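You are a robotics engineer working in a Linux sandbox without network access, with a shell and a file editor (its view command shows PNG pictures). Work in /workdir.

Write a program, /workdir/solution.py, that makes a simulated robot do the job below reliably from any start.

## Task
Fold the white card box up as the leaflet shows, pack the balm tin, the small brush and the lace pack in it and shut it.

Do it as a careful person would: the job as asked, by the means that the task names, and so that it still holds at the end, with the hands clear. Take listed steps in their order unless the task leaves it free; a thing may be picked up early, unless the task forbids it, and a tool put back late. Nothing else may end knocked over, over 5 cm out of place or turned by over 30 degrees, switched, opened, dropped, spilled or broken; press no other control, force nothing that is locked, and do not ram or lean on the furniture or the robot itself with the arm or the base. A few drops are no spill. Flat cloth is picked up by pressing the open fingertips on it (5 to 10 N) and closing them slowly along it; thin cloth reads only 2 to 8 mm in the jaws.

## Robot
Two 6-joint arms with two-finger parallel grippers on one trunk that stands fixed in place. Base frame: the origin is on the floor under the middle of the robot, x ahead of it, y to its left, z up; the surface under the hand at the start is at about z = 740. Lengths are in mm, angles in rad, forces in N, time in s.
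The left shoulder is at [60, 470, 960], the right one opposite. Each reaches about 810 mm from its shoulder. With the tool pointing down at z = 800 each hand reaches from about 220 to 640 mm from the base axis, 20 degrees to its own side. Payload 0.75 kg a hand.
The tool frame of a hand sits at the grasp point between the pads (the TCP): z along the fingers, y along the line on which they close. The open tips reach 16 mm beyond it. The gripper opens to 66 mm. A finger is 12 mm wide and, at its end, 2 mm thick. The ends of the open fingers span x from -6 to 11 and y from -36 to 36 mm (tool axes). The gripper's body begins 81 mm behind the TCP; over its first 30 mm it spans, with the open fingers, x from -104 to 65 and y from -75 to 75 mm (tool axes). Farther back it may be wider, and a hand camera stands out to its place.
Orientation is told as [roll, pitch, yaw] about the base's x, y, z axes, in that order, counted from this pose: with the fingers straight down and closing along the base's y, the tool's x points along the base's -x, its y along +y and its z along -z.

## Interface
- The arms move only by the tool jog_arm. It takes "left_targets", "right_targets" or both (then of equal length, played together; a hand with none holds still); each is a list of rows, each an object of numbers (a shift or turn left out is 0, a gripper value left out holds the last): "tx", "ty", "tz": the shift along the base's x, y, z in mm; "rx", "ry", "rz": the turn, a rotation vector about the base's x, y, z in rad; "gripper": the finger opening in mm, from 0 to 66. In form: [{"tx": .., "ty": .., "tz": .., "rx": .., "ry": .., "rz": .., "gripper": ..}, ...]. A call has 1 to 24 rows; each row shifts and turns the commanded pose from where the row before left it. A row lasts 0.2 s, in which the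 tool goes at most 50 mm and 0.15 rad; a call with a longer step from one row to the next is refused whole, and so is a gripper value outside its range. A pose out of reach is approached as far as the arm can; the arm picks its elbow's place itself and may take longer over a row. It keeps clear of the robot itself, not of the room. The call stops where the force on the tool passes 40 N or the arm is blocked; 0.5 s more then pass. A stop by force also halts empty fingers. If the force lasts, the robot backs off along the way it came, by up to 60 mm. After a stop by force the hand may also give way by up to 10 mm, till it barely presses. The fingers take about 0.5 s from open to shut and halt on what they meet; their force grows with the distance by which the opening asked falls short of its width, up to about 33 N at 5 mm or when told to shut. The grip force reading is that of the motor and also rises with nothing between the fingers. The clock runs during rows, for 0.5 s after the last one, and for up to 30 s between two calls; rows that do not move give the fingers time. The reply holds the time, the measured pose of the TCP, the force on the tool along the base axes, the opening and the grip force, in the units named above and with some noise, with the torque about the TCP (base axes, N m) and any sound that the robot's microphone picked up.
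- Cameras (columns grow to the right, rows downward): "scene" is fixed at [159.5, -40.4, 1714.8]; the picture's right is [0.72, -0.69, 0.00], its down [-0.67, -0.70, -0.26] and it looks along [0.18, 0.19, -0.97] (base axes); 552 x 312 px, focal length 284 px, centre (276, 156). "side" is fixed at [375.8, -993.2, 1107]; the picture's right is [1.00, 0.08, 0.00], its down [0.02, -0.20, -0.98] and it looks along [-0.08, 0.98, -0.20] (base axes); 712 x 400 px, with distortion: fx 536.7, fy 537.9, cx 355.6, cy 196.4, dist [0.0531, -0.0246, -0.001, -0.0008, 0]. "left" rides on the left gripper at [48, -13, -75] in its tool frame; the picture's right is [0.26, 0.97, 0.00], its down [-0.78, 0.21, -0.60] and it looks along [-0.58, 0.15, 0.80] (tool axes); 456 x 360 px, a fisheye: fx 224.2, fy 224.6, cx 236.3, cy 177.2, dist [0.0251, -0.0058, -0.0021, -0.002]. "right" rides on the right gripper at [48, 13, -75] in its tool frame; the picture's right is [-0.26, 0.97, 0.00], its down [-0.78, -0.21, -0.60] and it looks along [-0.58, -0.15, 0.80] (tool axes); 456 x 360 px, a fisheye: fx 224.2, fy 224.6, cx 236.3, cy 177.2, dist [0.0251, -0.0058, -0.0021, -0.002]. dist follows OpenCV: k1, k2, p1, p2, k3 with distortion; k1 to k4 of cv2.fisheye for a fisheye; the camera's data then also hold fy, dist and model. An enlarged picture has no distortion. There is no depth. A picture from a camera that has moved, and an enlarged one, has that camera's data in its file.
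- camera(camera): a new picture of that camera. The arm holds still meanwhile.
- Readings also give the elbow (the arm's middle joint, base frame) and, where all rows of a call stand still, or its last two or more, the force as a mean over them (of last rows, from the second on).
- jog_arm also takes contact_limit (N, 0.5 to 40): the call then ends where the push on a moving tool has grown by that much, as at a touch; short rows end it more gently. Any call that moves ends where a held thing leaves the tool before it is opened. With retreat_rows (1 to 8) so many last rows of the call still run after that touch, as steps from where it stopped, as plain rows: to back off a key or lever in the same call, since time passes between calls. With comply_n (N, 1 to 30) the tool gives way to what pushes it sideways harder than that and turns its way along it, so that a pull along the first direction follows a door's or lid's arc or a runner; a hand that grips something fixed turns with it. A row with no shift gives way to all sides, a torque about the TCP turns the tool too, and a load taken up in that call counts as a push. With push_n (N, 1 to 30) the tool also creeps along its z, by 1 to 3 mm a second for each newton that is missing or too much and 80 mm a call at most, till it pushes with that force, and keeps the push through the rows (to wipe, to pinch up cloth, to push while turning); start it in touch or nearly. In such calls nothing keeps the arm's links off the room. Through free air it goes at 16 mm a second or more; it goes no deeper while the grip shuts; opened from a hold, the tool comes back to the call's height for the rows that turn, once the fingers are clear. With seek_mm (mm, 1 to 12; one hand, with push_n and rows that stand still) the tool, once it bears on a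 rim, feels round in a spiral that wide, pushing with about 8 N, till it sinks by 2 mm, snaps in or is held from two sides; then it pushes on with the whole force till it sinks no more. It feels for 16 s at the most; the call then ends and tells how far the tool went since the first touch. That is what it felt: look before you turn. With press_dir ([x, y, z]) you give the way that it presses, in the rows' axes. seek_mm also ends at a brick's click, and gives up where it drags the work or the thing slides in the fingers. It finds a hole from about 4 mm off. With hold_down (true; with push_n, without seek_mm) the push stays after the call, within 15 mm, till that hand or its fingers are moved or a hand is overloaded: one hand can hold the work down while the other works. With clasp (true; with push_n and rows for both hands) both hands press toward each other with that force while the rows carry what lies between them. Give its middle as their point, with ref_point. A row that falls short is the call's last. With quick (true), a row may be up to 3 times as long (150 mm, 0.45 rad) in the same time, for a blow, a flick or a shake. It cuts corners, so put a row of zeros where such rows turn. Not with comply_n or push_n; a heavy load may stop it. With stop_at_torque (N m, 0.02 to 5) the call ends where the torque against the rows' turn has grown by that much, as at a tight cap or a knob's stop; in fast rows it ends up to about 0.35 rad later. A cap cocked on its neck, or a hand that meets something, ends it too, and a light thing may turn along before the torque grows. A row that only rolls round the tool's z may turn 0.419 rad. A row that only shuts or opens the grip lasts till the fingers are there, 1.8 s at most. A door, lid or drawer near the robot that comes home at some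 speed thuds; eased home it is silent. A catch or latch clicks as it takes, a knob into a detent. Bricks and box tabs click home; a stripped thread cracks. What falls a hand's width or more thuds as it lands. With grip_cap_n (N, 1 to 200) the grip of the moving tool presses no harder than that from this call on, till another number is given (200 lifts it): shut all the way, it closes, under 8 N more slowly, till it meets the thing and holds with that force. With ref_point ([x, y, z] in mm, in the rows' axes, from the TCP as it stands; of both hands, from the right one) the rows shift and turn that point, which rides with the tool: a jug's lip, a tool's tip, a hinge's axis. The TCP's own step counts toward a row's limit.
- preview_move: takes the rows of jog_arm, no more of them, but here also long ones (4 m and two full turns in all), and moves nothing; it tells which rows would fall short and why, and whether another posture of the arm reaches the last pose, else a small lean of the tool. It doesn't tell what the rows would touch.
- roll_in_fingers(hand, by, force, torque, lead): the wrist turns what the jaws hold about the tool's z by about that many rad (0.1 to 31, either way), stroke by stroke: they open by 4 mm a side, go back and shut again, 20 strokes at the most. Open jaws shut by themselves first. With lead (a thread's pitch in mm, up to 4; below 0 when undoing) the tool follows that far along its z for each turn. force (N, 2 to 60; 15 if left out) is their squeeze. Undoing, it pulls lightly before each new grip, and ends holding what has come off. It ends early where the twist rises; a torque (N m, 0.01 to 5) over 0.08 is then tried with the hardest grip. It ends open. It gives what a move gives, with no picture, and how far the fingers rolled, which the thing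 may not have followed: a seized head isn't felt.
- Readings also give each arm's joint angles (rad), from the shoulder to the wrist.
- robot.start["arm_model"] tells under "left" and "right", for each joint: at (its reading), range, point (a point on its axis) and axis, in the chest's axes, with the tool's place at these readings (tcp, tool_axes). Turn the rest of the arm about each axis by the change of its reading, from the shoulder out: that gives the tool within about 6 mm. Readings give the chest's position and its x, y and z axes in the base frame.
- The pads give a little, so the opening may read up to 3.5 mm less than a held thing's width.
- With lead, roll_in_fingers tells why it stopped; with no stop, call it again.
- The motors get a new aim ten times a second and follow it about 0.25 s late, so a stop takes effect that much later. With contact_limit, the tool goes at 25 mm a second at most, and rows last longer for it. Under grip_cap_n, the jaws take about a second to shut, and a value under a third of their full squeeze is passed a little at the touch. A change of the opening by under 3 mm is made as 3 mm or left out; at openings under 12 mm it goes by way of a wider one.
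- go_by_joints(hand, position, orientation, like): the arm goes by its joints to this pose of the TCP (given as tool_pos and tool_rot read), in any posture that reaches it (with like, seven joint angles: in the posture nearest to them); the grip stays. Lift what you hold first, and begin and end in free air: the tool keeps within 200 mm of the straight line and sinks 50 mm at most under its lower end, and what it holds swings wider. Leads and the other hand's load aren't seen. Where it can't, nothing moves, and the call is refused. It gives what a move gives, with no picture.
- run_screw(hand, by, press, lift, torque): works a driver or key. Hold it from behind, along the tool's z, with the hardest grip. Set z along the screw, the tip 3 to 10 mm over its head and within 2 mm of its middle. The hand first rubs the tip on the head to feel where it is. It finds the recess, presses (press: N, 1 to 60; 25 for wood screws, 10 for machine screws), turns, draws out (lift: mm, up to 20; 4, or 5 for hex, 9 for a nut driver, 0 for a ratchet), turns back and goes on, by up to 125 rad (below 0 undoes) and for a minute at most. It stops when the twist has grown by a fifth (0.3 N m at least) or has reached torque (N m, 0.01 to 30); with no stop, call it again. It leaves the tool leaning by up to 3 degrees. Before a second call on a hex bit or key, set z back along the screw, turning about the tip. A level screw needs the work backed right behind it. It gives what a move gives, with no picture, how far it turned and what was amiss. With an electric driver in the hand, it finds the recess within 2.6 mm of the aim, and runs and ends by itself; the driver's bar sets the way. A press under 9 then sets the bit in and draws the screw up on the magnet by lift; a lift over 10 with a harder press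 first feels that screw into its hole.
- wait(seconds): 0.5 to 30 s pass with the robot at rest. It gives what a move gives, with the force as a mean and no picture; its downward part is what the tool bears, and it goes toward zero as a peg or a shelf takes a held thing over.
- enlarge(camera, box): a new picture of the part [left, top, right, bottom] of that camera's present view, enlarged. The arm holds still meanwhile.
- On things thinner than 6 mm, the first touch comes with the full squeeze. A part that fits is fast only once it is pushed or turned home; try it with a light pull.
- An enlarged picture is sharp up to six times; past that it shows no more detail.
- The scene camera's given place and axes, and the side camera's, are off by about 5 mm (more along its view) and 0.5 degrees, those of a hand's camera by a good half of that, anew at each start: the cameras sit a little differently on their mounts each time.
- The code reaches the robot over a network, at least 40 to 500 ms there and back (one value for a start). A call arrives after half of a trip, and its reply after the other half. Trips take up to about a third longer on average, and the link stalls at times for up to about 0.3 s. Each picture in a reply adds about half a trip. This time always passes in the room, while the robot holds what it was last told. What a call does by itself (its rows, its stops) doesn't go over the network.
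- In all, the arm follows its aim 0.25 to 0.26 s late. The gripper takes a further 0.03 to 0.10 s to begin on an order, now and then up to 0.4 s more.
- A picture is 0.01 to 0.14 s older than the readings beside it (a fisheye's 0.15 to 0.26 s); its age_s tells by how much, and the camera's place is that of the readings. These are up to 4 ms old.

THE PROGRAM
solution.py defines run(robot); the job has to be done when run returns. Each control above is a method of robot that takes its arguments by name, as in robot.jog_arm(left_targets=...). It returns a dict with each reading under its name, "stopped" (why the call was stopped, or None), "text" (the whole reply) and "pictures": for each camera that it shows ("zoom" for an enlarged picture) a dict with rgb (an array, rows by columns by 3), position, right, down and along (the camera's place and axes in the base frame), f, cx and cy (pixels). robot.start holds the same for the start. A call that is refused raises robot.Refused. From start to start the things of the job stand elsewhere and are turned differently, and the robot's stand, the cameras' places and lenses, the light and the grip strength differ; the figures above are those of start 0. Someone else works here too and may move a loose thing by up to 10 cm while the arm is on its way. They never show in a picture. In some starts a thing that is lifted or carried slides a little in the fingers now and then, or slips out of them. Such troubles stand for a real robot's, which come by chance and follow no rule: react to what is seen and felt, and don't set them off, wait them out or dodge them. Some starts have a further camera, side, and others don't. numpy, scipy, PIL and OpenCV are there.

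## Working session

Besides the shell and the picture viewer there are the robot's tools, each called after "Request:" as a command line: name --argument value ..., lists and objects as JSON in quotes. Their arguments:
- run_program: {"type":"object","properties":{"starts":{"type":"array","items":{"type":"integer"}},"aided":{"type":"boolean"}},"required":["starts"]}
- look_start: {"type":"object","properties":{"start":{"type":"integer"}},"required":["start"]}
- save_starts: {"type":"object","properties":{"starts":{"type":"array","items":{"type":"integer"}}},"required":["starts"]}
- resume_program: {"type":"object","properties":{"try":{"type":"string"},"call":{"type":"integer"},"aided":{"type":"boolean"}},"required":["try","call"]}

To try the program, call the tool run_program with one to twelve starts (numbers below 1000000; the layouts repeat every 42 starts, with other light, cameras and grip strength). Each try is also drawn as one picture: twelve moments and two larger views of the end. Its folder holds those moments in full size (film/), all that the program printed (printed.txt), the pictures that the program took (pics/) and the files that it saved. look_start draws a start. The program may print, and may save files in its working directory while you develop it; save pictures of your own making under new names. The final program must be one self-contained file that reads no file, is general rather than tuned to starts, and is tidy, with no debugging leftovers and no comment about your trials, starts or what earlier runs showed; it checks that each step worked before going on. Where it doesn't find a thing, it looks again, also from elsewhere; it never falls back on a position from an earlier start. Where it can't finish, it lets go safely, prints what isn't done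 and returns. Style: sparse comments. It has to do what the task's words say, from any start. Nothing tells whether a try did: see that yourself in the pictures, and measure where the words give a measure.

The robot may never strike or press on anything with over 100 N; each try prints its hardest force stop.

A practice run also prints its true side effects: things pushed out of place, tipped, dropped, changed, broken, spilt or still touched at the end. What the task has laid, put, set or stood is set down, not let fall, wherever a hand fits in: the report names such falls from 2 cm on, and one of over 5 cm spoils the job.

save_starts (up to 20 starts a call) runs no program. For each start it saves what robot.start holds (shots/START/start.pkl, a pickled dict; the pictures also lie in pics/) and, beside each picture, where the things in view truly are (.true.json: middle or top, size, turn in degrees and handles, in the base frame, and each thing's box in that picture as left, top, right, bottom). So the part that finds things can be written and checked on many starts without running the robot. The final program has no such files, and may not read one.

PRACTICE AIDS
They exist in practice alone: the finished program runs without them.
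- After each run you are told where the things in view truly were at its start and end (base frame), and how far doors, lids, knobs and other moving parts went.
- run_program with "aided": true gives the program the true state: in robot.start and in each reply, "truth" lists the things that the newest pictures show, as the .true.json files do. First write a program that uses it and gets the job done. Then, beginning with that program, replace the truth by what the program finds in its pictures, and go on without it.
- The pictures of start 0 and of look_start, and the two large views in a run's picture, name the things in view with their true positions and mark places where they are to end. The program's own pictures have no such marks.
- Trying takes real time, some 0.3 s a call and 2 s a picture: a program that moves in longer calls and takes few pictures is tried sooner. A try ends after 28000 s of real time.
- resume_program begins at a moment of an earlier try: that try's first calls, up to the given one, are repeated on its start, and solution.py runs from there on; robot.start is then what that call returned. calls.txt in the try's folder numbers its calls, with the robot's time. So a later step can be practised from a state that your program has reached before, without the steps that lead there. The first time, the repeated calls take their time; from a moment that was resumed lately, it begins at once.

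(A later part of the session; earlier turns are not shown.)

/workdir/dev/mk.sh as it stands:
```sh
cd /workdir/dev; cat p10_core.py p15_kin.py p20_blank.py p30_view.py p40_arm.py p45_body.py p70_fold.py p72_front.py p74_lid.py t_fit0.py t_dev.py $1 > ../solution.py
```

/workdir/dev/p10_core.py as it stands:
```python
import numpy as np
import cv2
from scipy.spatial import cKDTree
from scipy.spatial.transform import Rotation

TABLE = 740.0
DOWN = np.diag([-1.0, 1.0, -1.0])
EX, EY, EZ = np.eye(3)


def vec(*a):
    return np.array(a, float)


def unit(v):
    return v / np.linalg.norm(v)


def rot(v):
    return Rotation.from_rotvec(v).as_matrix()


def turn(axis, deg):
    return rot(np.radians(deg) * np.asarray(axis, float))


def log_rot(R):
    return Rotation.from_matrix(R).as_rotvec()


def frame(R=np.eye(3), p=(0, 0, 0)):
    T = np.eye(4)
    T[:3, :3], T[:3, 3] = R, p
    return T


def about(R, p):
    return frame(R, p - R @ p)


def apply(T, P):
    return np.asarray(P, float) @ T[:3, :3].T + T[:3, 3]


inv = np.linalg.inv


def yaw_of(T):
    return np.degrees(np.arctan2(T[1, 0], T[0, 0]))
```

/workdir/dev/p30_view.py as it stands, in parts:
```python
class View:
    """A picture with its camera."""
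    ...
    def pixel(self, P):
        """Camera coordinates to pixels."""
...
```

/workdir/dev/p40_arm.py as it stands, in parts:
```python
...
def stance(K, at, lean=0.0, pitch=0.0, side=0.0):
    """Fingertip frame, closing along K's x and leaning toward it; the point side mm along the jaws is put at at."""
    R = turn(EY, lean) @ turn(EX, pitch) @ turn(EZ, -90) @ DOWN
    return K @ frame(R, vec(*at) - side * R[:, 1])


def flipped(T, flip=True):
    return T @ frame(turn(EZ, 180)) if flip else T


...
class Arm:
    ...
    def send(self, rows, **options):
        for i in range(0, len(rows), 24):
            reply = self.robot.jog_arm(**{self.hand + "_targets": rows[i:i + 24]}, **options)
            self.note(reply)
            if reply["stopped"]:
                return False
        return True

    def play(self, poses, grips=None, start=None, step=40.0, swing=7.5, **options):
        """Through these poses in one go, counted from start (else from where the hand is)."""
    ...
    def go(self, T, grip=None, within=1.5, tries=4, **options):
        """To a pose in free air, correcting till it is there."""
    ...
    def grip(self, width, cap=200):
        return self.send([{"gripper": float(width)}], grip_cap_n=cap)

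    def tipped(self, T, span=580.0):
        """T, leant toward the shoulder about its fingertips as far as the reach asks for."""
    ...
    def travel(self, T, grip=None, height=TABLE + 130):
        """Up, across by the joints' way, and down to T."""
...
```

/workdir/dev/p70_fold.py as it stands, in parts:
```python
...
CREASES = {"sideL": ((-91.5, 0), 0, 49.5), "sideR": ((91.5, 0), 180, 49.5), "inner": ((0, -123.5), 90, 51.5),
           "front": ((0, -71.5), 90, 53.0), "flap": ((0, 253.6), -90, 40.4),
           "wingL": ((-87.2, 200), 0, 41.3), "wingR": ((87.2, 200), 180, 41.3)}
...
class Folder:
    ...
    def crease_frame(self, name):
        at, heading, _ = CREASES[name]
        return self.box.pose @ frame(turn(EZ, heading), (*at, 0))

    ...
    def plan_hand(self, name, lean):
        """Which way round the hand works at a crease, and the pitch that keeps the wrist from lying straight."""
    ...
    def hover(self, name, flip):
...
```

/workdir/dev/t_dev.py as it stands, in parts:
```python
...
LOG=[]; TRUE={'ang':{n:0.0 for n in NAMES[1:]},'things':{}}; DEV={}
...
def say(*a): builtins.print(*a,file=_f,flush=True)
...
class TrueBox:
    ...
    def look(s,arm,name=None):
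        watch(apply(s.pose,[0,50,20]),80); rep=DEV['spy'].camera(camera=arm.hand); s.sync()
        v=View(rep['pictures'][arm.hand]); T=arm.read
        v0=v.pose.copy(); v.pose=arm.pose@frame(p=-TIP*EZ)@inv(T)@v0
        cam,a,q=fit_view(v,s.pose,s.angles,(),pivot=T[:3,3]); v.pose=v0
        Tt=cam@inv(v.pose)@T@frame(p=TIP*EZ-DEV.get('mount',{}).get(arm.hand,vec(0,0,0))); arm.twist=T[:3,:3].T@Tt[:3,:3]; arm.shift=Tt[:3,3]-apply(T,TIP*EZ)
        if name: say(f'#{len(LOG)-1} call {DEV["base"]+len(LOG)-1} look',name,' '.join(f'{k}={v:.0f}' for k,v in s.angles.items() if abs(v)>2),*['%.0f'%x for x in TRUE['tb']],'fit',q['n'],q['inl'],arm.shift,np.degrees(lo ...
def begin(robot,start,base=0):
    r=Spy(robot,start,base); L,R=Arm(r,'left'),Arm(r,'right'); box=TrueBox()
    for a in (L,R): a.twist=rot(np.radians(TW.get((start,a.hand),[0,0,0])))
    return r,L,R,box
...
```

Request:
run_program --starts '[0,4,9,12,17,18]' --aided true

```text
start 0: the program ran to its end; ended at 339 s after 288 calls; force stops 1, the hardest at 45 N; side effects: none; picture: runs/043_start0/film.png
truly, at the start (base frame, mm): white card box middle [341.0, 210.0, 741.0], turned -23.0 degrees; balm tin middle [292.0, -71.0, 750.0], turned 72.0 degrees; white card box inside top [341.0, 211.0, 743.0], turned -23.0 degrees; small brush middle [418.0, -101.0, 750.0], turned -133.0 degrees; lace pack middle [518.0, 9.0, 749.0], turned 121.0 degrees; white card box back wall middle [379.0, 298.0, 741.0], turned to -0.0 degrees (shut 90.0, open 0.0); white card box lid middle [414.0, 382.0, 741.0], turned to -0.0 degrees (shut 90.0, open 0.0); white card box right lid wing middle [513.0, 343.0, 741.0], turned to 0.0 degrees (shut 90.0, open 0.0); white card box right back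 ear middle [485.0, 252.0, 741.0], turned to 0.0 degrees (shut 90.0, open 0.0); white card box lid flap middle [448.0, 462.0, 741.0], turned to 0.0 degrees (shut 90.0, open 0.0); box leaflet middle [677.0, 257.0, 873.0], turned -88.0 degrees; white card box left lid wing middle [319.0, 426.0, 741.0], turned to 0.0 degrees (shut 90.0, open 0.0); white card box right side middle [447.0, 164.0, 741.0], turned to 0.0 degrees (shut 90.0, open 0.0); white card box left back ear middle [272.0, 344.0, 741.0], turned to 0.0 degrees (shut 90.0, open 0.0); white card box inner wall middle [281.0, 71.0, 741.0], turned to -0.0 degrees (shut 90.0, open 0.0); white card box left side middle [234.0, 256.0, 741.0], turned to 0.0 degrees (shut 90.0, open 0.0)
truly, at the end (base frame, mm): white card box middle [490.0, 137.0, 742.0], turned -10.0 degrees; balm tin middle [292.0, -71.0, 750.0], turned 72.0 degrees; white card box inside top [490.0, 139.0, 743.0], turned -10.0 degrees; small brush middle [418.0, -101.0, 750.0], turned -133.0 degrees; lace pack middle [573.0, -50.0, 749.0], turned 81.0 degrees; white card box wall top middle [469.0, 14.0, 742.0], turned to 0.7 degrees (shut 90.0, open 0.0); white card box inner wall middle [464.0, -13.0, 742.0], turned to 0.0 degrees (shut 90.0, open 0.0); white card box front wall middle [474.0, 42.0, 742.0], turned to -0.0 degrees (shut 90.0, open 0.0); white card box left front ear middle [361.0, 60.0, 750.0], turned to 0.3 degrees (shut 90.0, open 0.0); white card box right front ear middle [588.0, 21.0, 742.0], turned to 0.3 degrees (shut 90.0, open 0.0); white card box left side middle [377.0, 156.0, 750.0], turned to 20.4 degrees (shut 90.0, open 0.0); white card box right side middle [604.0, 118.0, 742.0], turned to 0.2 degrees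 (shut 90.0, open 0.0); white card box back wall middle [506.0, 232.0, 741.0], turned to 0.0 degrees (shut 90.0, open 0.0); white card box left back ear middle [393.0, 250.0, 750.0], turned to 0.4 degrees (shut 90.0, open 0.0); white card box right back ear middle [620.0, 212.0, 742.0], turned to 0.2 degrees (shut 90.0, open 0.0); white cream dauber middle [470.0, -285.0, 769.0], turned -90.0 degrees
truly, parts that move: white card box back wall turns from 90 (shut) to 0 (open) degrees: -0 at the start, -0.1 to 0.2 on the way, 0 at the end; white card box lid turns from 90 (shut) to 0 (open) degrees: -0 at the start, -0.2 to 0.1 on the way, -0 at the end; white card box right lid wing turns from 90 (shut) to 0 (open) degrees: 0 at the start, 0 to 8.5 on the way, 0.5 at the end; white card box right back ear turns from 90 (shut) to 0 (open) degrees: 0 at the start, 0 to 0.2 on the way, 0.2 at the end; white card box lid flap turns from 90 (shut) to 0 (open) degrees: 0 at the start, 0 to 42.4 on the way, 17 at the end; white card box left lid wing turns from 90 (shut) to 0 (open) degrees: 0 at the start, 0 to 0.8 on the way, 0.8 at the end; white card box right side turns from 90 (shut) to 0 (open) degrees: 0 at the start, 0 to 0.4 on the way, 0.2 at the end; white card box left back ear turns from 90 (shut) to 0 (open) degrees: 0 at the start, 0 to 0.4 on the way, 0.4 at the end

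start 4: the program ran to its end; ended at 395 s after 295 calls; force stops 0; side effects: none; picture: runs/043_start4/film.png
truly, at the start (base frame, mm): white card box middle [524.0, 321.0, 741.0], turned 3.0 degrees; balm tin middle [332.0, 61.0, 750.0], turned 148.0 degrees; white card box inside top [524.0, 323.0, 743.0], turned 3.0 degrees; small brush middle [492.0, -10.0, 750.0], turned -101.0 degrees; lace pack middle [588.0, 49.0, 749.0], turned -76.0 degrees; white card box left side middle [408.0, 315.0, 741.0], turned to 0.0 degrees (shut 90.0, open 0.0); white card box left front ear middle [413.0, 218.0, 741.0], turned to -0.0 degrees (shut 90.0, open 0.0); white card box left back ear middle [403.0, 411.0, 741.0], turned to 0.0 degrees (shut 90.0, open 0.0); white card box front wall middle [529.0, 225.0, 741.0], turned to -0.0 degrees (shut 90.0, open 0.0); white card box wall top middle [531.0, 197.0, 741.0], turned to -0.0 degrees (shut 90.0, open 0.0); white card box back wall middle [519.0, 417.0, 741.0], turned to -0.0 degrees (shut 90.0, open 0.0); white card box inner wall middle [532.0, 170.0, 741.0], turned to -0.0 degrees (shut 90.0, open 0.0); white card box left lid wing middle [409.0, 506.0, 741.0], turned to 0.0 degrees (shut 90.0, open 0.0); white card box lid middle [514.0, 508.0, 741.0], turned to -0.0 degrees (shut 90.0, open 0.0); brown cream jar middle [370.0, -255.0, 760.0], turned -90.0 degrees; white card box right side middle [640.0, 327.0, 741.0], turned to 0.0 degrees (shut 90.0, open 0.0)
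truly, at the end (base frame, mm): white card box middle [551.0, 282.0, 742.0], turned -4.0 degrees; balm tin middle [332.0, 61.0, 750.0], turned 148.0 degrees; white card box inside top [551.0, 283.0, 743.0], turned -4.0 degrees; small brush middle [492.0, -10.0, 750.0], turned -101.0 degrees; lace pack middle [588.0, 49.0, 749.0], turned -76.0 degrees; white card box inner wall middle [541.0, 130.0, 742.0], turned to -0.1 degrees (shut 90.0, open 0.0); white card box wall top middle [543.0, 158.0, 742.0], turned to 0.3 degrees (shut 90.0, open 0.0); white card box front wall middle [545.0, 186.0, 742.0], turned to -0.1 degrees (shut 90.0, open 0.0); white card box left front ear middle [430.0, 192.0, 748.0], turned to 0.1 degrees (shut 90.0, open 0.0); white card box right front ear middle [660.0, 177.0, 742.0], turned to 0.1 degrees (shut 90.0, open 0.0); white card box left side middle [436.0, 289.0, 748.0], turned to 15.3 degrees (shut 90.0, open 0.0); white card box right side middle [667.0, 274.0, 742.0], turned to 0.2 degrees (shut 90.0, open 0.0); white card box back wall middle [557.0, 378.0, 742.0], turned to 0.0 degrees (shut 90.0, open 0.0); white card box left back ear middle [442.0, 384.0, 748.0], turned to 0.2 degrees (shut 90.0, open 0.0); white card box right back ear middle [673.0, 370.0, 742.0], turned to 0.3 degrees (shut 90.0, open 0.0); box leaflet middle [807.0, 278.0, 873.0], turned -91.0 degrees
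truly, parts that move: white card box left side turns from 90 (shut) to 0 (open) degrees: 0 at the start, 0 to 41 on the way, 15.3 at the end; white card box left front ear turns from 90 (shut) to 0 (open) degrees: -0 at the start, -0 to 0.1 on the way, 0.1 at the end; white card box left back ear turns from 90 (shut) to 0 (open) degrees: 0 at the start, 0 to 0.2 on the way, 0.2 at the end; white card box front wall turns from 90 (shut) to 0 (open) degrees: -0 at the start, -0.3 to 0.1 on the way, -0.1 at the end; white card box wall top turns from 90 (shut) to 0 (open) degrees: -0 at the start, -0.1 to 8.3 on the way, 0.3 at the end; white card box back wall turns from 90 (shut) to 0 (open) degrees: -0 at the start, -1 to 0.1 on the way, 0 at the end; white card box inner wall turns from 90 (shut) to 0 (open) degrees: -0 at the start, -0.1 to 13.9 on the way, -0.1 at the end; white card box left lid wing turns from 90 (shut) to 0 (open) degrees: 0 at the start, 0 to 47 on the way, 20.3 at the end

start 9: the program ran to its end; ended at 249 s after 190 calls; force stops 1, the hardest at 49 N; side effects: none; picture: runs/043_start9/film.png
truly, at the start (base frame, mm): white card box middle [471.0, 230.0, 741.0], turned 15.0 degrees; balm tin middle [405.0, -40.0, 750.0], turned 173.0 degrees; white card box inside top [471.0, 232.0, 743.0], turned 15.0 degrees; small brush middle [304.0, 63.0, 750.0], turned -100.0 degrees; lace pack middle [547.0, -58.0, 749.0], turned -156.0 degrees; white card box back wall middle [447.0, 323.0, 741.0], turned to -0.0 degrees (shut 90.0, open 0.0); white card box left back ear middle [335.0, 293.0, 741.0], turned to 0.0 degrees (shut 90.0, open 0.0); white card box left side middle [359.0, 200.0, 741.0], turned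 to 0.0 degrees (shut 90.0, open 0.0); white card box lid middle [423.0, 411.0, 741.0], turned to -0.0 degrees (shut 90.0, open 0.0); white card box left lid wing middle [321.0, 387.0, 741.0], turned to 0.0 degrees (shut 90.0, open 0.0); white card box right back ear middle [559.0, 352.0, 741.0], turned to 0.0 degrees (shut 90.0, open 0.0); white card box front wall middle [496.0, 137.0, 741.0], turned to -0.0 degrees (shut 90.0, open 0.0); white card box left front ear middle [384.0, 106.0, 741.0], turned to -0.0 degrees (shut 90.0, open 0.0); white card box right side middle [584.0, 260.0, 741.0], turned to 0.0 degrees (shut 90.0, open 0.0); white card box right lid wing middle [525.0, 441.0, 741.0], turned to 0.0 degrees (shut 90.0, open 0.0); white card box wall top middle [503.0, 110.0, 741.0], turned to -0.0 degrees (shut 90.0, open 0.0)
truly, at the end (base frame, mm): white card box middle [534.0, 203.0, 742.0], turned 5.0 degrees; balm tin middle [405.0, -40.0, 750.0], turned 173.0 degrees; white card box inside top [534.0, 205.0, 743.0], turned 5.0 degrees; small brush middle [304.0, 63.0, 750.0], turned -100.0 degrees; lace pack middle [547.0, -58.0, 749.0], turned -156.0 degrees; white card box left side middle [419.0, 192.0, 748.0], turned to 16.1 degrees (shut 90.0, open 0.0); white card box left back ear middle [411.0, 288.0, 748.0], turned to 0.3 degrees (shut 90.0, open 0.0); white card box left front ear middle [428.0, 95.0, 748.0], turned to 0.1 degrees (shut 90.0, open 0.0); white card box back wall middle [525.0, 299.0, 742.0], turned to 0.0 degrees (shut 90.0, open 0.0); white card box front wall middle [543.0, 107.0, 742.0], turned to 0.0 degrees (shut 90.0, open 0.0); white card box wall top middle [545.0, 79.0, 742.0], turned to -0.0 degrees (shut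 90.0, open 0.0); white card box left lid wing middle [414.0, 383.0, 750.0], turned to 26.5 degrees (shut 90.0, open 0.0); white card box inner wall middle [548.0, 52.0, 742.0], turned to -0.0 degrees (shut 90.0, open 0.0); white card box lid middle [517.0, 389.0, 742.0], turned to -0.0 degrees (shut 90.0, open 0.0); white card box right side middle [650.0, 214.0, 742.0], turned to 0.2 degrees (shut 90.0, open 0.0); white card box right back ear middle [641.0, 309.0, 742.0], turned to 0.5 degrees (shut 90.0, open 0.0)
truly, parts that move: white card box back wall turns from 90 (shut) to 0 (open) degrees: -0 at the start, -0.2 to 0.1 on the way, 0 at the end; white card box left back ear turns from 90 (shut) to 0 (open) degrees: 0 at the start, 0 to 0.3 on the way, 0.3 at the end; white card box left side turns from 90 (shut) to 0 (open) degrees: 0 at the start, 0 to 41 on the way, 16.1 at the end; white card box lid turns from 90 (shut) to 0 (open) degrees: -0 at the start, -0.2 to 0.1 on the way, -0 at the end; white card box left lid wing turns from 90 (shut) to 0 (open) degrees: 0 at the start, 0 to 56.7 on the way, 26.5 at the end; white card box right back ear turns from 90 (shut) to 0 (open) degrees: 0 at the start, 0 to 0.5 on the way, 0.5 at the end; white card box front wall turns from 90 (shut) to 0 (open) degrees: -0 at the start, -0 to 0.2 on the way, 0 at the end; white card box left front ear turns from 90 (shut) to 0 (open) degrees: -0 at the start, -0 to 0.1 on the way, 0.1 at the end

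start 12: the program ran to its end; ended at 415 s after 364 calls; force stops 3, the hardest at 42 N; side effects: none; picture: runs/043_start12/film.png
truly, at the start (base frame, mm): white card box middle [392.0, 300.0, 741.0], turned -7.0 degrees; balm tin middle [303.0, -1.0, 750.0], turned -113.0 degrees; white card box inside top [392.0, 302.0, 743.0], turned -7.0 degrees; small brush middle [383.0, -189.0, 750.0], turned -138.0 degrees; lace pack middle [504.0, -46.0, 749.0], turned 39.0 degrees; white card box back wall middle [404.0, 395.0, 741.0], turned to -0.0 degrees (shut 90.0, open 0.0); white card box left side middle [277.0, 313.0, 741.0], turned to 0.0 degrees (shut 90.0, open 0.0); white card box left back ear middle [288.0, 409.0, 741.0], turned to 0.0 degrees (shut 90.0, open 0.0); white card box front wall middle [381.0, 204.0, 741.0], turned to -0.0 degrees (shut 90.0, open 0.0); white card box right side middle [508.0, 286.0, 741.0], turned to 0.0 degrees (shut 90.0, open 0.0); white card box right back ear middle [519.0, 381.0, 741.0], turned to 0.0 degrees (shut 90.0, open 0.0); white card box wall top middle [378.0, 177.0, 741.0], turned to -0.0 degrees (shut 90.0, open 0.0); white card box lid middle [414.0, 486.0, 741.0], turned to 0.0 degrees (shut 90.0, open 0.0); white card box left front ear middle [266.0, 217.0, 741.0], turned to -0.0 degrees (shut 90.0, open 0.0); white card box inner wall middle [374.0, 149.0, 741.0], turned to 0.0 degrees (shut 90.0, open 0.0); white card box right front ear middle [496.0, 189.0, 741.0], turned to -0.0 degrees (shut 90.0, open 0.0)
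truly, at the end (base frame, mm): white card box middle [498.0, 248.0, 742.0], turned -5.0 degrees; balm tin middle [303.0, -1.0, 750.0], turned -113.0 degrees; white card box inside top [498.0, 249.0, 743.0], turned -5.0 degrees; small brush middle [383.0, -189.0, 750.0], turned -138.0 degrees; lace pack middle [504.0, -46.0, 749.0], turned 39.0 degrees; white card box inner wall middle [485.0, 97.0, 747.0], turned to 8.3 degrees (shut 90.0, open 0.0); white card box wall top middle [488.0, 124.0, 742.0], turned to 3.1 degrees (shut 90.0, open 0.0); white card box front wall middle [490.0, 152.0, 742.0], turned to -0.1 degrees (shut 90.0, open 0.0); white card box left front ear middle [374.0, 160.0, 742.0], turned to 0.2 degrees (shut 90.0, open 0.0); white card box right front ear middle [606.0, 141.0, 742.0], turned to -0.0 degrees (shut 90.0, open 0.0); white card box left side middle [383.0, 257.0, 742.0], turned to 0.8 degrees (shut 90.0, open 0.0); white card box right side middle [614.0, 238.0, 742.0], turned to 0.5 degrees (shut 90.0, open 0.0); white card box back wall middle [506.0, 344.0, 742.0], turned to 0.0 degrees (shut 90.0, open 0.0); white card box left back ear middle [391.0, 353.0, 742.0], turned to 0.2 degrees (shut 90.0, open 0.0); white card box right back ear middle [622.0, 333.0, 742.0], turned to 0.8 degrees (shut 90.0, open 0.0); box leaflet middle [743.0, 225.0, 873.0], turned -91.0 degrees
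truly, parts that move: white card box back wall turns from 90 (shut) to 0 (open) degrees: -0 at the start, -0.2 to 0.1 on the way, 0 at the end; white card box left side turns from 90 (shut) to 0 (open) degrees: 0 at the start, 0 to 0.8 on the way, 0.8 at the end; white card box left back ear turns from 90 (shut) to 0 (open) degrees: 0 at the start, 0 to 0.2 on the way, 0.2 at the end; white card box front wall turns from 90 (shut) to 0 (open) degrees: -0 at the start, -0.3 to 0.1 on the way, -0.1 at the end; white card box right side turns from 90 (shut) to 0 (open) degrees: 0 at the start, 0 to 1.2 on the way, 0.5 at the end; white card box right back ear turns from 90 (shut) to 0 (open) degrees: 0 at the start, 0 to 0.8 on the way, 0.8 at the end; white card box wall top turns from 90 (shut) to 0 (open) degrees: -0 at the start, -0 to 17.3 on the way, 3.1 at the end; white card box lid turns from 90 (shut) to 0 (open) degrees: 0 at the start, -0.1 to 0.2 on the way, 0 at the end

start 17: the program ran to its end; ended at 360 s after 310 calls; force stops 8, the hardest at 48 N; side effects: none; picture: runs/043_start17/film.png
truly, at the start (base frame, mm): white card box middle [423.0, 257.0, 741.0], turned 28.0 degrees; balm tin middle [301.0, -36.0, 750.0], turned -87.0 degrees; white card box inside top [423.0, 258.0, 743.0], turned 28.0 degrees; small brush middle [490.0, -35.0, 750.0], turned -26.0 degrees; lace pack middle [605.0, 41.0, 749.0], turned 139.0 degrees; white card box left side middle [321.0, 202.0, 741.0], turned to 0.0 degrees (shut 90.0, open 0.0); blue cream dauber middle [370.0, -235.0, 769.0], turned -90.0 degrees; white card box left front ear middle [368.0, 116.0, 741.0], turned to -0.0 degrees (shut 90.0, open 0.0); white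 card box left back ear middle [276.0, 286.0, 741.0], turned to 0.0 degrees (shut 90.0, open 0.0); black cream dauber middle [445.0, -235.0, 769.0], turned -90.0 degrees; white card box front wall middle [469.0, 172.0, 741.0], turned to -0.0 degrees (shut 90.0, open 0.0); white card box wall top middle [482.0, 148.0, 741.0], turned to 0.0 degrees (shut 90.0, open 0.0); white card box back wall middle [378.0, 342.0, 741.0], turned to -0.0 degrees (shut 90.0, open 0.0); white card box inner wall middle [495.0, 123.0, 741.0], turned to 0.0 degrees (shut 90.0, open 0.0); brown cream jar middle [370.0, -305.0, 760.0], turned -90.0 degrees; white card box left lid wing middle [240.0, 374.0, 741.0], turned to 0.0 degrees (shut 90.0, open 0.0)
truly, at the end (base frame, mm): white card box middle [544.0, 242.0, 742.0], turned 22.0 degrees; balm tin middle [301.0, -36.0, 750.0], turned -87.0 degrees; white card box inside top [544.0, 243.0, 743.0], turned 22.0 degrees; small brush middle [490.0, -35.0, 750.0], turned -26.0 degrees; lace pack middle [615.0, 27.0, 749.0], turned 132.0 degrees; white card box left side middle [437.0, 198.0, 741.0], turned to -0.0 degrees (shut 90.0, open 0.0); white card box left back ear middle [401.0, 287.0, 742.0], turned to 0.3 degrees (shut 90.0, open 0.0); white card box left front ear middle [474.0, 108.0, 742.0], turned to 0.1 degrees (shut 90.0, open 0.0); white card box back wall middle [508.0, 331.0, 741.0], turned to -0.0 degrees (shut 90.0, open 0.0); white card box front wall middle [581.0, 153.0, 742.0], turned to 0.1 degrees (shut 90.0, open 0.0); white card box left lid wing middle [375.0, 378.0, 742.0], turned to 0.7 degrees (shut 90.0, open 0.0); white card box wall top middle [591.0, 127.0, 742.0], turned to 0.0 degrees (shut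 90.0, open 0.0); white card box inner wall middle [602.0, 102.0, 742.0], turned to 0.0 degrees (shut 90.0, open 0.0); white card box lid middle [473.0, 415.0, 742.0], turned to 0.0 degrees (shut 90.0, open 0.0); white card box right side middle [652.0, 286.0, 742.0], turned to 0.3 degrees (shut 90.0, open 0.0); white card box right back ear middle [615.0, 374.0, 742.0], turned to 0.3 degrees (shut 90.0, open 0.0)
truly, parts that move: white card box left side turns from 90 (shut) to 0 (open) degrees: 0 at the start, 0 to 0.4 on the way, -0 at the end; white card box left front ear turns from 90 (shut) to 0 (open) degrees: -0 at the start, -0 to 0.1 on the way, 0.1 at the end; white card box left back ear turns from 90 (shut) to 0 (open) degrees: 0 at the start, 0 to 0.3 on the way, 0.3 at the end; white card box front wall turns from 90 (shut) to 0 (open) degrees: -0 at the start, -0 to 0.1 on the way, 0.1 at the end; white card box wall top turns from 90 (shut) to 0 (open) degrees: 0 at the start, 0 to 0 on the way, 0 at the end; white card box back wall turns from 90 (shut) to 0 (open) degrees: -0 at the start, -0.2 to 0.1 on the way, -0 at the end; white card box inner wall turns from 90 (shut) to 0 (open) degrees: 0 at the start, 0 to 0 on the way, 0 at the end; white card box left lid wing turns from 90 (shut) to 0 (open) degrees: 0 at the start, 0 to 0.8 on the way, 0.7 at the end

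start 18: the program ran to its end; ended at 394 s after 333 calls; force stops 2, the hardest at 47 N; side effects: none; picture: runs/043_start18/film.png
truly, at the start (base frame, mm): white card box middle [349.0, 212.0, 741.0], turned -16.0 degrees; balm tin middle [337.0, -216.0, 750.0], turned -45.0 degrees; white card box inside top [349.0, 214.0, 743.0], turned -16.0 degrees; small brush middle [417.0, -40.0, 750.0], turned -135.0 degrees; lace pack middle [291.0, -45.0, 749.0], turned -10.0 degrees; white card box back wall middle [375.0, 305.0, 741.0], turned to -0.0 degrees (shut 90.0, open 0.0); white card box right back ear middle [487.0, 273.0, 741.0], turned to 0.0 degrees (shut 90.0, open 0.0); white card box right lid wing middle [502.0, 366.0, 741.0], turned to 0.0 degrees (shut 90.0, open 0.0); white card box lid middle [400.0, 392.0, 741.0], turned to -0.0 degrees (shut 90.0, open 0.0); white card box right side middle [461.0, 180.0, 741.0], turned to 0.0 degrees (shut 90.0, open 0.0); white card box lid flap middle [423.0, 475.0, 741.0], turned to 0.0 degrees (shut 90.0, open 0.0); white card box left lid wing middle [299.0, 424.0, 741.0], turned to 0.0 degrees (shut 90.0, open 0.0); white card box left back ear middle [263.0, 335.0, 741.0], turned to 0.0 degrees (shut 90.0, open 0.0); white card box left side middle [237.0, 243.0, 741.0], turned to 0.0 degrees (shut 90.0, open 0.0); white card box front wall middle [323.0, 119.0, 741.0], turned to -0.0 degrees (shut 90.0, open 0.0); white card box right front ear middle [434.0, 87.0, 741.0], turned to -0.0 degrees (shut 90.0, open 0.0)
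truly, at the end (base frame, mm): white card box middle [458.0, 176.0, 742.0], turned -11.0 degrees; balm tin middle [337.0, -216.0, 750.0], turned -45.0 degrees; white card box inside top [458.0, 178.0, 743.0], turned -11.0 degrees; small brush middle [396.0, -94.0, 750.0], turned -133.0 degrees; lace pack middle [291.0, -45.0, 749.0], turned -10.0 degrees; white card box inner wall middle [429.0, 28.0, 747.0], turned to 8.2 degrees (shut 90.0, open 0.0); white card box wall top middle [434.0, 54.0, 742.0], turned to 3.5 degrees (shut 90.0, open 0.0); white card box front wall middle [440.0, 81.0, 742.0], turned to -0.1 degrees (shut 90.0, open 0.0); white card box left front ear middle [326.0, 102.0, 749.0], turned to 0.1 degrees (shut 90.0, open 0.0); white card box right front ear middle [553.0, 58.0, 742.0], turned to 0.0 degrees (shut 90.0, open 0.0); white card box left side middle [345.0, 198.0, 749.0], turned to 17.5 degrees (shut 90.0, open 0.0); white card box right side middle [572.0, 154.0, 742.0], turned to 0.2 degrees (shut 90.0, open 0.0); white card box back wall middle [476.0, 271.0, 742.0], turned to 0.0 degrees (shut 90.0, open 0.0); white card box left back ear middle [363.0, 292.0, 749.0], turned to 0.1 degrees (shut 90.0, open 0.0); white card box right back ear middle [590.0, 248.0, 742.0], turned to 0.3 degrees (shut 90.0, open 0.0); black cream dauber middle [395.0, -285.0, 769.0], turned -90.0 degrees
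truly, parts that move: white card box back wall turns from 90 (shut) to 0 (open) degrees: -0 at the start, -0.1 to 0.1 on the way, 0 at the end; white card box right back ear turns from 90 (shut) to 0 (open) degrees: 0 at the start, 0 to 0.4 on the way, 0.3 at the end; white card box right lid wing turns from 90 (shut) to 0 (open) degrees: 0 at the start, 0 to 9.4 on the way, 0.6 at the end; white card box lid turns from 90 (shut) to 0 (open) degrees: -0 at the start, -0.1 to 0.1 on the way, 0 at the end; white card box right side turns from 90 (shut) to 0 (open) degrees: 0 at the start, 0 to 8 on the way, 0.2 at the end; white card box lid flap turns from 90 (shut) to 0 (open) degrees: 0 at the start, 0 to 47.5 on the way, 19.1 at the end; white card box left lid wing turns from 90 (shut) to 0 (open) degrees: 0 at the start, -0.2 to 56.2 on the way, 24.2 at the end; white card box left back ear turns from 90 (shut) to 0 (open) degrees: 0 at the start, 0 to 0.2 on the way, 0.1 at the end
```

```bash
cd /workdir/runs; for d in $(ls | tail -6); do echo $d; grep -E "RES|STOP" $d/out.txt | cut -c5-175; done
```

```text
043_start0
wingR 10 0.4 p 0.5 rest 0 eps 0.7 zi -5.9 F 11 16 d 3.0 -7.5 | in 0.4 out 1.1 F19 | 56/9/19 48/4/21 36/3/21 14/0/15 q5 0.56
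wingR 6 1.2 p 0.5 rest 0 eps 0.6 zi -6.0 F 12 17 d 2.6 -8.1 | in 0.6 out -0.4 F20 | 56/4/17 56/3/20 38/2/18 21/2/17 q5 0.63
wingR 10 1.2 p 0.5 rest 0 eps 0.7 zi -6.2 F 12 16 d 2.5 -7.8 | in 0.6 out -0.3 F20 | 57/9/17 57/9/21 41/2/18 26/1/18 q5 0.68
wingL 6 0.4 p 0 rest 1 eps -0.5 zi -4.3 F 11 32 d 1.7 -9.5 | in 1.9 out 0.2 F29 | 64/4/32 45/2/10 30/2/13 q5 0.70
 STOP stopped in row 1 (left hand): the force on the tool passed its limit at 45 N (the readings
wingL 10 0.4 p 0 rest 1 eps -0.2 zi -4.3 F 13 35 d 2.0 -9.6 | in 1.6 out -0.1 F29 | 52/0/1 55/0/6 54/0/15 53/0/22 53/0/23 53/0/24 52/0/24 q5 0.69
wingL 6 1.2 p 0 rest 1 eps -0.3 zi -5.2 F 13 34 d 1.9 -9.9 | in 3.1 out 0.3 F31 | 63/4/34 47/1/10 33/0/11 q5 0.68
flap 10 1.2 p 0 rest 17 eps -0.0 zi -5.4 F 12 22 d 2.2 -8.3 | in 1.2 out -0.2 F24 | 42/8/19 41/8/23 41/9/24 41/8/23 40/9/24 40/7/23 38/10/22 q5 0.85
sideR 6 0.4 p 0 rest 0 eps -0.5 zi -5.3 F 12 10 d 2.4 -4.8 | in -0.4 out 3.6 F16 | 12/3/15 q5 9.00
sideR 10 0.4 p 0 rest 0 eps 4.9 zi -6.1 F 11 11 d 2.6 2.6 | in 0.1 out 12.4 F19 | 0/8/12 q5 9.00
sideR out of reach
sideL 6 1.2 p -0.5 rest 20 eps -0.2 zi -4.4 F 12 28 d 1.7 -9.8 | in 2.7 out 0.1 F22 | 60/4/26 59/6/17 58/6/21 57/6/22 57/4/23 56/3/23 54/5/21 q5 0.86
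inner 10 1.2 p 0 rest 1 eps 4.5 zi -6.8 F 12 6 d 3.2 1.5 | in -0.6 out 8.4 F18 | 0/2/12 q5 9.00
inner out of reach
time 3441.931980609894 3837.282981157303 289
043_start12
wingR 6 1.2 p -0.5 rest 0 eps 1.9 zi -0.6 F 14 21 d 2.5 -7.9 | in 0.4 out -0.7 F22 | 63/3/22 63/5/28 51/2/17 29/0/13 q5 0.44
wingR 10 1.2 p -0.5 rest 1 eps 1.3 zi -1.3 F 16 19 d 1.7 -8.7 | in 0.5 out -1.1 F23 | 63/9/22 63/9/24 47/2/18 31/0/17 q5 0.47
wingR 6 0.4 p -0.5 rest 1 eps 1.6 zi -1.7 F 11 19 d 2.3 -8.0 | in 0.4 out 0.5 F21 | 61/4/22 61/4/22 53/2/20 38/0/18 16/0/14 q5 0.31
STOP stopped in row 1 (left hand): the force on the tool passed its limit at 42 N (the readings
wingL 10 0.4 p 0 rest 1 eps -0.9 zi -0.5 F 15 35 d 2.2 -9.6 | in 2.0 out 0.4 F30 | 54/0/5 57/0/12 56/0/22 56/0/24 55/0/25 55/0/24 55/0/26 q5 0.65
 STOP stopped in row 1 (left hand): the force on the tool passed its limit at 41 N (the readings
wingL 6 1.2 p 0 rest 1 eps -1.4 zi -0.3 F 14 32 d 2.5 -9.3 | in 2.9 out 0.1 F32 | 58/1/8 58/0/3 59/0/15 58/0/23 57/0/26 57/0/27 57/0/25 q5 0.67
 STOP stopped in row 1 (left hand): the force on the tool passed its limit at 40 N (the readings
wingL 10 1.2 p 0 rest 1 eps -0.8 zi -0.8 F 16 37 d 1.7 -9.8 | in 3.7 out 0.3 F33 | 60/1/6 60/0/2 60/0/13 59/0/23 59/0/24 59/0/23 59/0/26 q5 0.66
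flap 6 0.4 p 0 rest 1 eps 1.3 zi 1.8 F 13 20 d 2.3 -8.4 | in 0.5 out -0.4 F25 | 65/5/24 64/4/24 47/0/16 31/0/18 q5 0.74
flap 10 0.4 p 0 rest 0 eps 2.8 zi -1.7 F 12 23 d 2.4 -8.0 | in -0.0 out -0.9 F28 | 61/9/26 61/8/27 46/0/16 29/0/16 q5 0.78
flap 6 1.2 p 0 rest 0 eps 2.6 zi -2.1 F 11 24 d 2.4 -8.0 | in 0.4 out -1.2 F25 | 63/8/28 63/7/24 50/0/19 30/0/12 q5 0.79
sideR 10 1.2 p -0.5 rest 1 eps 2.5 zi -1.4 F 12 19 d 2.3 -8.0 | in 0.7 out -0.4 F21 | 61/9/21 48/3/21 35/2/19 q5 0.92
sideR 6 0.4 p -0.5 rest 1 eps 2.2 zi -1.4 F 11 18 d 2.7 -7.9 | in 0.7 out 1.2 F20 | 59/7/20 58/4/21 53/2/20 34/0/15 q5 0.77
sideR 10 0.4 p -0.5 rest 1 eps 1.1 zi -1.8 F 11 11 d 2.9 -3.3 | in 0.2 out 4.9 F20 | 11/4/20 q5 9.00
sideL 6 1.2 p 0 rest 0 eps -2.3 zi 2.3 F 13 27 d 1.7 -9.6 | in 3.0 out 0.3 F28 | 57/4/31 40/0/9 q5 0.81
sideL 10 1.2 p 0 rest 0 eps -2.2 zi 2.1 F 12 22 d 2.1 -8.9 | in 2.6 out 0.5 F22 | 44/8/32 28/1/9 q5 0.81
sideL 6 0.4 p 0 rest 1 eps -2.1 zi 3.1 F 12 22 d 2.1 -9.5 | in 2.1 out 0.2 F22 | 60/4/24 33/2/7 q5 0.82
inner 10 0.4 p 0 rest 11 eps -0.4 zi 1.8 F 12 16 d 2.2 -7.9 | in 0.1 out 0.3 F18 | 52/8/16 52/10/18 52/9/21 52/8/25 51/8/22 50/9/22 49/9/24 q5 0.91
time 3439.678956747055 3926.253026008606 365
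043_start17
wingR 10 1.2 p -0.5 rest 1 eps 2.1 zi -3.6 F 13 24 d 2.6 -7.6 | in 0.9 out -0.4 F30 | 63/9/31 63/8/25 40/1/13 21/0/10 q5 0.50
wingR 6 0.4 p -0.5 rest 1 eps 2.1 zi -4.1 F 12 22 d 2.0 -8.3 | in 0.6 out -0.1 F28 | 62/7/28 61/4/26 54/1/17 34/0/11 15/0/8 q5 0.51
wingR 10 0.4 p -0.5 rest 1 eps 2.3 zi -4.2 F 12 18 d 1.8 -8.2 | in 0.8 out 0.4 F26 | 62/9/25 53/3/24 37/1/15 9/0/8 q5 0.55
STOP stopped in row 1 (left hand): the force on the tool passed its limit at 44 N (the readings
wingL 6 1.2 p 0 rest 1 eps -2.2 zi -2.5 F 19 37 d 2.6 -9.3 | in 2.6 out 0.2 F35 | 58/1/7 57/0/7 57/0/20 56/0/23 57/0/27 57/0/26 57/0/25 q5 0.55
 STOP stopped in row 3 (left hand): the force on the tool passed its limit at 46 N (the readings
 STOP stopped in row 1 (left hand): the force on the tool passed its limit at 46 N (the readings
wingL 10 1.2 p 0 rest 1 eps -2.1 zi -2.5 F 19 8 d 2.3 -8.9 | in 1.3 out 0.2 F26 | 48/2/9 49/0/16 49/0/23 48/0/28 48/0/24 48/0/24 48/0/25 q5 0.56
 STOP stopped in row 3 (left hand): the force on the tool passed its limit at 48 N (the readings
wingL 6 0.4 p 0 rest 1 eps -2.0 zi -1.9 F 17 2 d 2.0 -8.1 | in -0.4 out 0.1 F24 | 62/4/28 49/0/6 34/0/13 15/0/16 q5 0.57
 STOP stopped in row 1 (left hand): the force on the tool passed its limit at 40 N (the readings
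flap 10 0.4 p 0 rest 1 eps 1.7 zi -1.9 F 18 38 d 2.0 -8.6 | in 0.4 out -0.9 F37 | 63/4/4 62/3/9 63/0/17 62/0/26 63/0/19 62/0/22 62/0/21 q5 0.56
 STOP stopped in row 1 (left hand): the force on the tool passed its limit at 40 N (the readings
flap 6 1.2 p 0 rest 0 eps 0.1 zi 5.7 F 18 39 d 1.8 -9.7 | in 2.1 out -0.4 F32 | 50/1/6 53/0/6 52/0/17 52/0/24 52/0/20 51/0/23 51/0/22 q5 0.58
flap 10 1.2 p 0 rest 13 eps 1.2 zi -0.4 F 13 35 d 2.0 -9.9 | in 1.9 out -0.9 F31 | 54/9/34 53/9/24 53/8/23 52/8/23 48/6/16 43/6/21 19/0/4 q5 0.63
sideR 6 0.4 p 0 rest 0 eps 2.3 zi -3.1 F 12 11 d 2.7 -1.7 | in -0.9 out 5.8 F18 | 0/3/16 q5 9.00
sideR out of reach
 STOP stopped in row 1 (left hand): the force on the tool passed its limit at 42 N (the readings
sideL 10 0.4 p -0.5 rest 0 eps 1.9 zi -4.9 F 11 34 d 2.1 -9.1 | in 2.8 out 1.5 F29 | 46/1/4 46/0/3 46/0/11 48/0/17 47/0/23 47/0/25 47/0/26 q5 0.82
sideL 6 1.2 p -0.5 rest 0 eps -3.5 zi -1.6 F 12 18 d 2.1 -9.1 | in 1.8 out 0.1 F17 | 26/6/16 q5 9.00
 STOP stopped in row 1 (left hand): the force on the tool passed its limit at 44 N (the readings
sideL 10 1.2 p -0.5 rest 0 eps 2.1 zi -7.3 F 12 32 d 2.0 -8.5 | in 3.2 out 1.4 F30 | 44/1/5 44/0/2 44/0/7 46/0/18 45/0/23 45/0/25 44/0/26 q5 0.84
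inner out of reach
time 3439.6786494255066 3852.9632358551025 311
043_start18
wingR 10 1.2 p -0.5 rest 1 eps -0.6 zi -2.6 F 13 18 d 2.4 -7.8 | in 0.7 out -0.1 F20 | 51/8/14 51/10/21 37/2/20 19/0/19 q5 0.46
wingR 6 0.4 p -0.5 rest 1 eps -0.9 zi -3.4 F 13 17 d 2.6 -8.2 | in 0.1 out 0.1 F20 | 55/7/19 54/4/23 47/2/22 37/0/21 12/0/16 q5 0.36
wingR 10 0.4 p -0.5 rest 0 eps -0.7 zi -2.5 F 12 17 d 2.2 -8.3 | in 0.0 out -0.1 F19 | 55/9/17 55/9/22 42/3/21 24/0/18 q5 0.52
STOP stopped in row 3 (left hand): the force on the tool passed its limit at 46 N (the readings
wingL 6 1.2 p 0 rest 1 eps 0.9 zi -3.7 F 14 4 d 2.4 -8.7 | in 0.2 out -0.7 F16 | 63/4/23 49/1/7 34/0/9 15/0/6 q5 0.62
 STOP stopped in row 3 (left hand): the force on the tool passed its limit at 47 N (the readings
wingL 10 1.2 p 0 rest 24 eps 1.2 zi -3.3 F 16 1 d 1.6 -8.3 | in 0.2 out -0.5 F19 | 62/8/20 61/8/19 60/9/20 59/8/24 57/9/21 52/7/20 48/6/20 q5 0.62
flap 6 0.4 p 0 rest 4 eps -0.3 zi -3.4 F 13 22 d 2.1 -8.6 | in 0.7 out -0.2 F24 | 47/5/22 46/7/26 46/6/23 38/0/20 19/0/19 q5 0.78
flap 10 0.4 p 0 rest 19 eps -0.9 zi -3.0 F 13 23 d 2.1 -8.6 | in 0.7 out -0.1 F25 | 43/8/19 42/10/27 42/8/22 42/10/22 41/8/22 38/10/21 38/8/26 q5 0.75
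sideR 6 1.2 p -0.5 rest 0 eps -1.0 zi -3.3 F 12 14 d 2.6 -7.9 | in 0.5 out 0.1 F17 | 53/7/13 53/6/17 39/2/20 q5 0.92
sideR 10 1.2 p 0 rest 0 eps -0.5 zi -2.5 F 13 12 d 2.7 -7.8 | in 0.3 out -0.0 F16 | 53/8/13 52/9/19 39/1/19 q5 0.86
sideR 6 0.4 p 0 rest 0 eps -0.5 zi -2.0 F 12 11 d 2.7 -5.6 | in -0.5 out 2.4 F17 | 60/5/17 50/3/20 36/2/19 q5 0.83
sideL 10 0.4 p -0.5 rest 18 eps 0.8 zi -2.5 F 13 33 d 2.2 -9.6 | in 1.8 out -0.4 F28 | 59/9/34 56/8/22 56/7/20 55/10/22 54/9/22 52/8/24 46/7/16 q5 0.69
inner 6 1.2 p 0 rest 1 eps 0.6 zi -2.3 F 13 18 d 2.2 -8.1 | in 0.8 out -0.3 F18 | 56/5/14 56/5/20 56/4/21 28/0/17 q5 0.88
inner 10 1.2 p 0 rest 12 eps 0.6 zi -2.7 F 12 16 d 2.7 -7.8 | in 0.8 out -0.1 F17 | 56/9/14 56/8/18 56/9/21 55/8/21 51/8/18 51/11/19 50/8/19 q5 0.76
time 3464.628163576126 3900.6104769706726 334
043_start4
wingR 10 0.4 p -0.5 rest 0 eps -0.9 zi -1.2 F 11 15 d 2.6 -8.2 | in 0.6 out 0.2 F17 | 55/10/13 55/9/18 37/2/18 2/1/14 q5 0.56
wingR 6 1.2 p -0.5 rest 0 eps -0.7 zi -0.8 F 12 13 d 2.3 -8.3 | in 1.1 out -0.0 F17 | 52/6/9 51/6/16 36/2/17 7/1/17 q5 0.61
wingR 10 1.2 p -0.5 rest 1 eps 5.3 zi -1.0 F 12 8 d 2.3 -4.9 | in 0.1 out 2.7 F19 | 0/5/17 q5 9.00
wingL 6 0.4 p 0 rest 3 eps 0.8 zi -2.5 F 12 32 d 1.7 -10.0 | in 2.1 out -0.3 F24 | 61/5/27 58/6/19 57/5/21 41/0/12 7/0/8 q5 0.76
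wingL 10 0.4 p 0 rest 20 eps 0.9 zi -1.5 F 13 34 d 1.4 -10.5 | in 2.3 out -0.6 F26 | 58/9/32 55/9/20 54/10/19 53/10/20 52/9/23 46/7/20 40/8/22 q5 0.72
flap 6 1.2 p 0 rest 1 eps 0.3 zi -0.8 F 13 17 d 2.2 -8.2 | in 0.9 out -0.6 F19 | 56/5/18 56/4/20 38/0/16 10/0/13 q5 0.93
flap 10 1.2 p 0 rest 16 eps 1.1 zi -1.6 F 12 19 d 1.9 -9.0 | in 0.7 out -1.0 F21 | 51/10/18 51/9/21 50/9/22 50/10/21 38/5/15 38/9/20 38/10/21 q5 0.94
sideR out of reach
sideL 6 0.4 p -0.5 rest 0 eps 0.3 zi 0.0 F 14 32 d 2.2 -9.3 | in 1.4 out -0.4 F24 | 61/4/26 44/1/14 24/2/13 q5 0.75
sideL 10 0.4 p -0.5 rest 15 eps 0.5 zi -1.0 F 13 33 d 2.0 -9.3 | in 1.5 out -0.3 F26 | 55/9/26 55/8/22 54/10/22 54/10/21 52/8/23 47/9/22 46/9/24 q5 0.73
inner 6 1.2 p 0 rest 0 eps -1.1 zi 0.8 F 12 13 d 2.5 -8.1 | in 1.0 out 0.0 F16 | 40/6/10 q5 9.00
inner 10 1.2 p 0 rest 0 eps -1.2 zi 0.5 F 12 14 d 2.3 -8.4 | in 1.4 out 0.3 F16 | 37/9/10 q5 9.00
inner 6 0.4 p 0 rest 0 eps -1.1 zi 0.3 F 12 14 d 2.8 -7.9 | in -0.2 out 0.3 F17 | 50/6/17 50/6/19 50/5/24 49/5/23 18/0/15 q5 0.89
time 3467.2297933101654 3901.090547800064 296
043_start9
wingR 6 1.2 p -0.5 rest 1 eps -0.4 zi -2.0 F 13 18 d 2.6 -7.7 | in 0.5 out -0.4 F21 | 56/6/20 54/4/25 47/2/24 31/1/17 q5 0.54
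wingR 10 1.2 p -0.5 rest 0 eps -0.4 zi -2.5 F 12 19 d 2.4 -7.9 | in 0.5 out -0.4 F21 | 55/9/18 55/9/21 43/2/23 18/1/16 q5 0.55
wingR 6 0.4 p -0.5 rest 1 eps -0.6 zi -2.2 F 13 17 d 2.2 -8.7 | in 0.3 out -0.4 F21 | 58/4/18 49/3/19 24/1/18 q5 0.65
STOP stopped in row 3 (left hand): the force on the tool passed its limit at 49 N (the readings
wingL 10 0.4 p 0 rest 27 eps 0.9 zi -2.8 F 13 2 d 2.1 -8.9 | in -0.1 out -0.4 F21 | 62/9/21 61/8/23 61/8/19 59/9/24 58/9/21 54/8/22 49/7/20 q5 0.56
flap 6 1.2 p 0 rest 20 eps 0.1 zi -2.4 F 12 26 d 2.0 -9.2 | in 1.8 out -0.2 F24 | 45/6/25 45/6/23 45/4/21 44/3/25 44/5/22 43/6/23 42/3/18 q5 0.67
sideR 10 1.2 p 0 rest 0 eps 4.9 zi -2.9 F 12 11 d 2.4 2.7 | in -0.4 out 10.6 F20 | 0/11/12 q5 9.00
sideR out of reach
sideL 6 0.4 p -0.5 rest 16 eps -1.2 zi -0.4 F 12 26 d 1.9 -9.8 | in 2.1 out 0.0 F22 | 54/4/27 50/8/17 49/7/23 49/7/23 49/5/22 48/4/22 47/7/23 q5 0.85
inner out of reach
time 3442.9463999271393 3734.6038949489594 191
```

```bash
cd /workdir/dev; cat > e35.py <<'E'
def tips(arm,flip):
    T=arm.pose; s=-1 if flip else 1
    return apply(T,s*EY*arm.width/2),apply(T,-s*EY*arm.width/2)
def press(arm,force):
    for _ in range(14):
        if arm.force[2]>=force-1: break
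        arm.send([{'tz':-float(np.clip((force-arm.force[2])/2.2,1,5))}])
def zoom(arm,flip,tag,name):
    v=DEV['v']; u=v.pixel(apply(DEV['c'],vec(0,(1 if flip else -1)*arm.width/2,14)))
    DEV['spy'].enlarge(camera=arm.hand,box=[int(u[0]-38),int(u[1]-30),int(u[0]+38),int(u[1]+30)])
    a,b=tips(arm,flip); B=inv(TRUE['pose']); say('#%d'%(len(LOG)-1),tag,name,'%.1f'%TRUE['ang'][name],apply(B,a),apply(B,b),'w%.1f g%.1f'%(arm.width,arm.squeeze),arm.force,TRUE['tb'])
def lift(F,name,flip,pitch,cap):
    arm,K,width=F.arm,F.crease_frame(name),CREASES[name][2]
    pin=61.5-width; lean=-3.6
    def hand(z,a,opening): return flipped(stance(K,(pin,0,z),a,max(a,0)*pitch,opening/2),flip)
    arm.play([hand(32,lean,66)]); arm.go(hand(10,lean,66),within=1.5,tries=3)
    press(arm,17); zoom(arm,flip,'pressed',name)
    arm.grip(0,cap); planned=arm.width; zoom(arm,flip,'gripped',name)
    for to in (1,5,9,13,17,24):
        if arm.width<width-8: break
        ease=np.clip((arm.force[2]-22)/2.5,-3,1.5)
        arm.play([hand(ease,to,planned)],start=hand(0,lean,planned),swing=3.6)
        lean,planned=to,arm.width; zoom(arm,flip,'to %d'%to,name)
    openings=list(np.arange(arm.width,66,5.0))+[66]
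    arm.play([hand(8+min(k,4),lean*(1-0.7*k/len(openings)),w) for k,w in enumerate(openings)],openings,start=hand(0,lean,planned))
    arm.play([hand(65,0,66)])
def run(robot):
    r,L,R,box=begin(robot,None); DEV['quiet']=True
    DEV['v']=View(robot.start['pictures']['left']); DEV['c']=inv(DEV['v'].pose)@L.read
    L.travel(L.tipped(stance(box.pose,(0,0,110))),66); box.look(L,'L')
    F=Folder(L,box)
    for name,cap,flip,pitch in (('wingR',10,None,None),('wingL',10,None,None),('wingR',16,None,0)):
        f,p=F.plan_hand(name,36); flip=f if flip is None else flip; pitch=p if pitch is None else pitch; say(name,cap,flip,pitch)
        F.hover(name,flip); lift(F,name,flip,pitch,cap); box.look(L,name)
E
sh mk.sh e35.py
```

```text
(no output)
```

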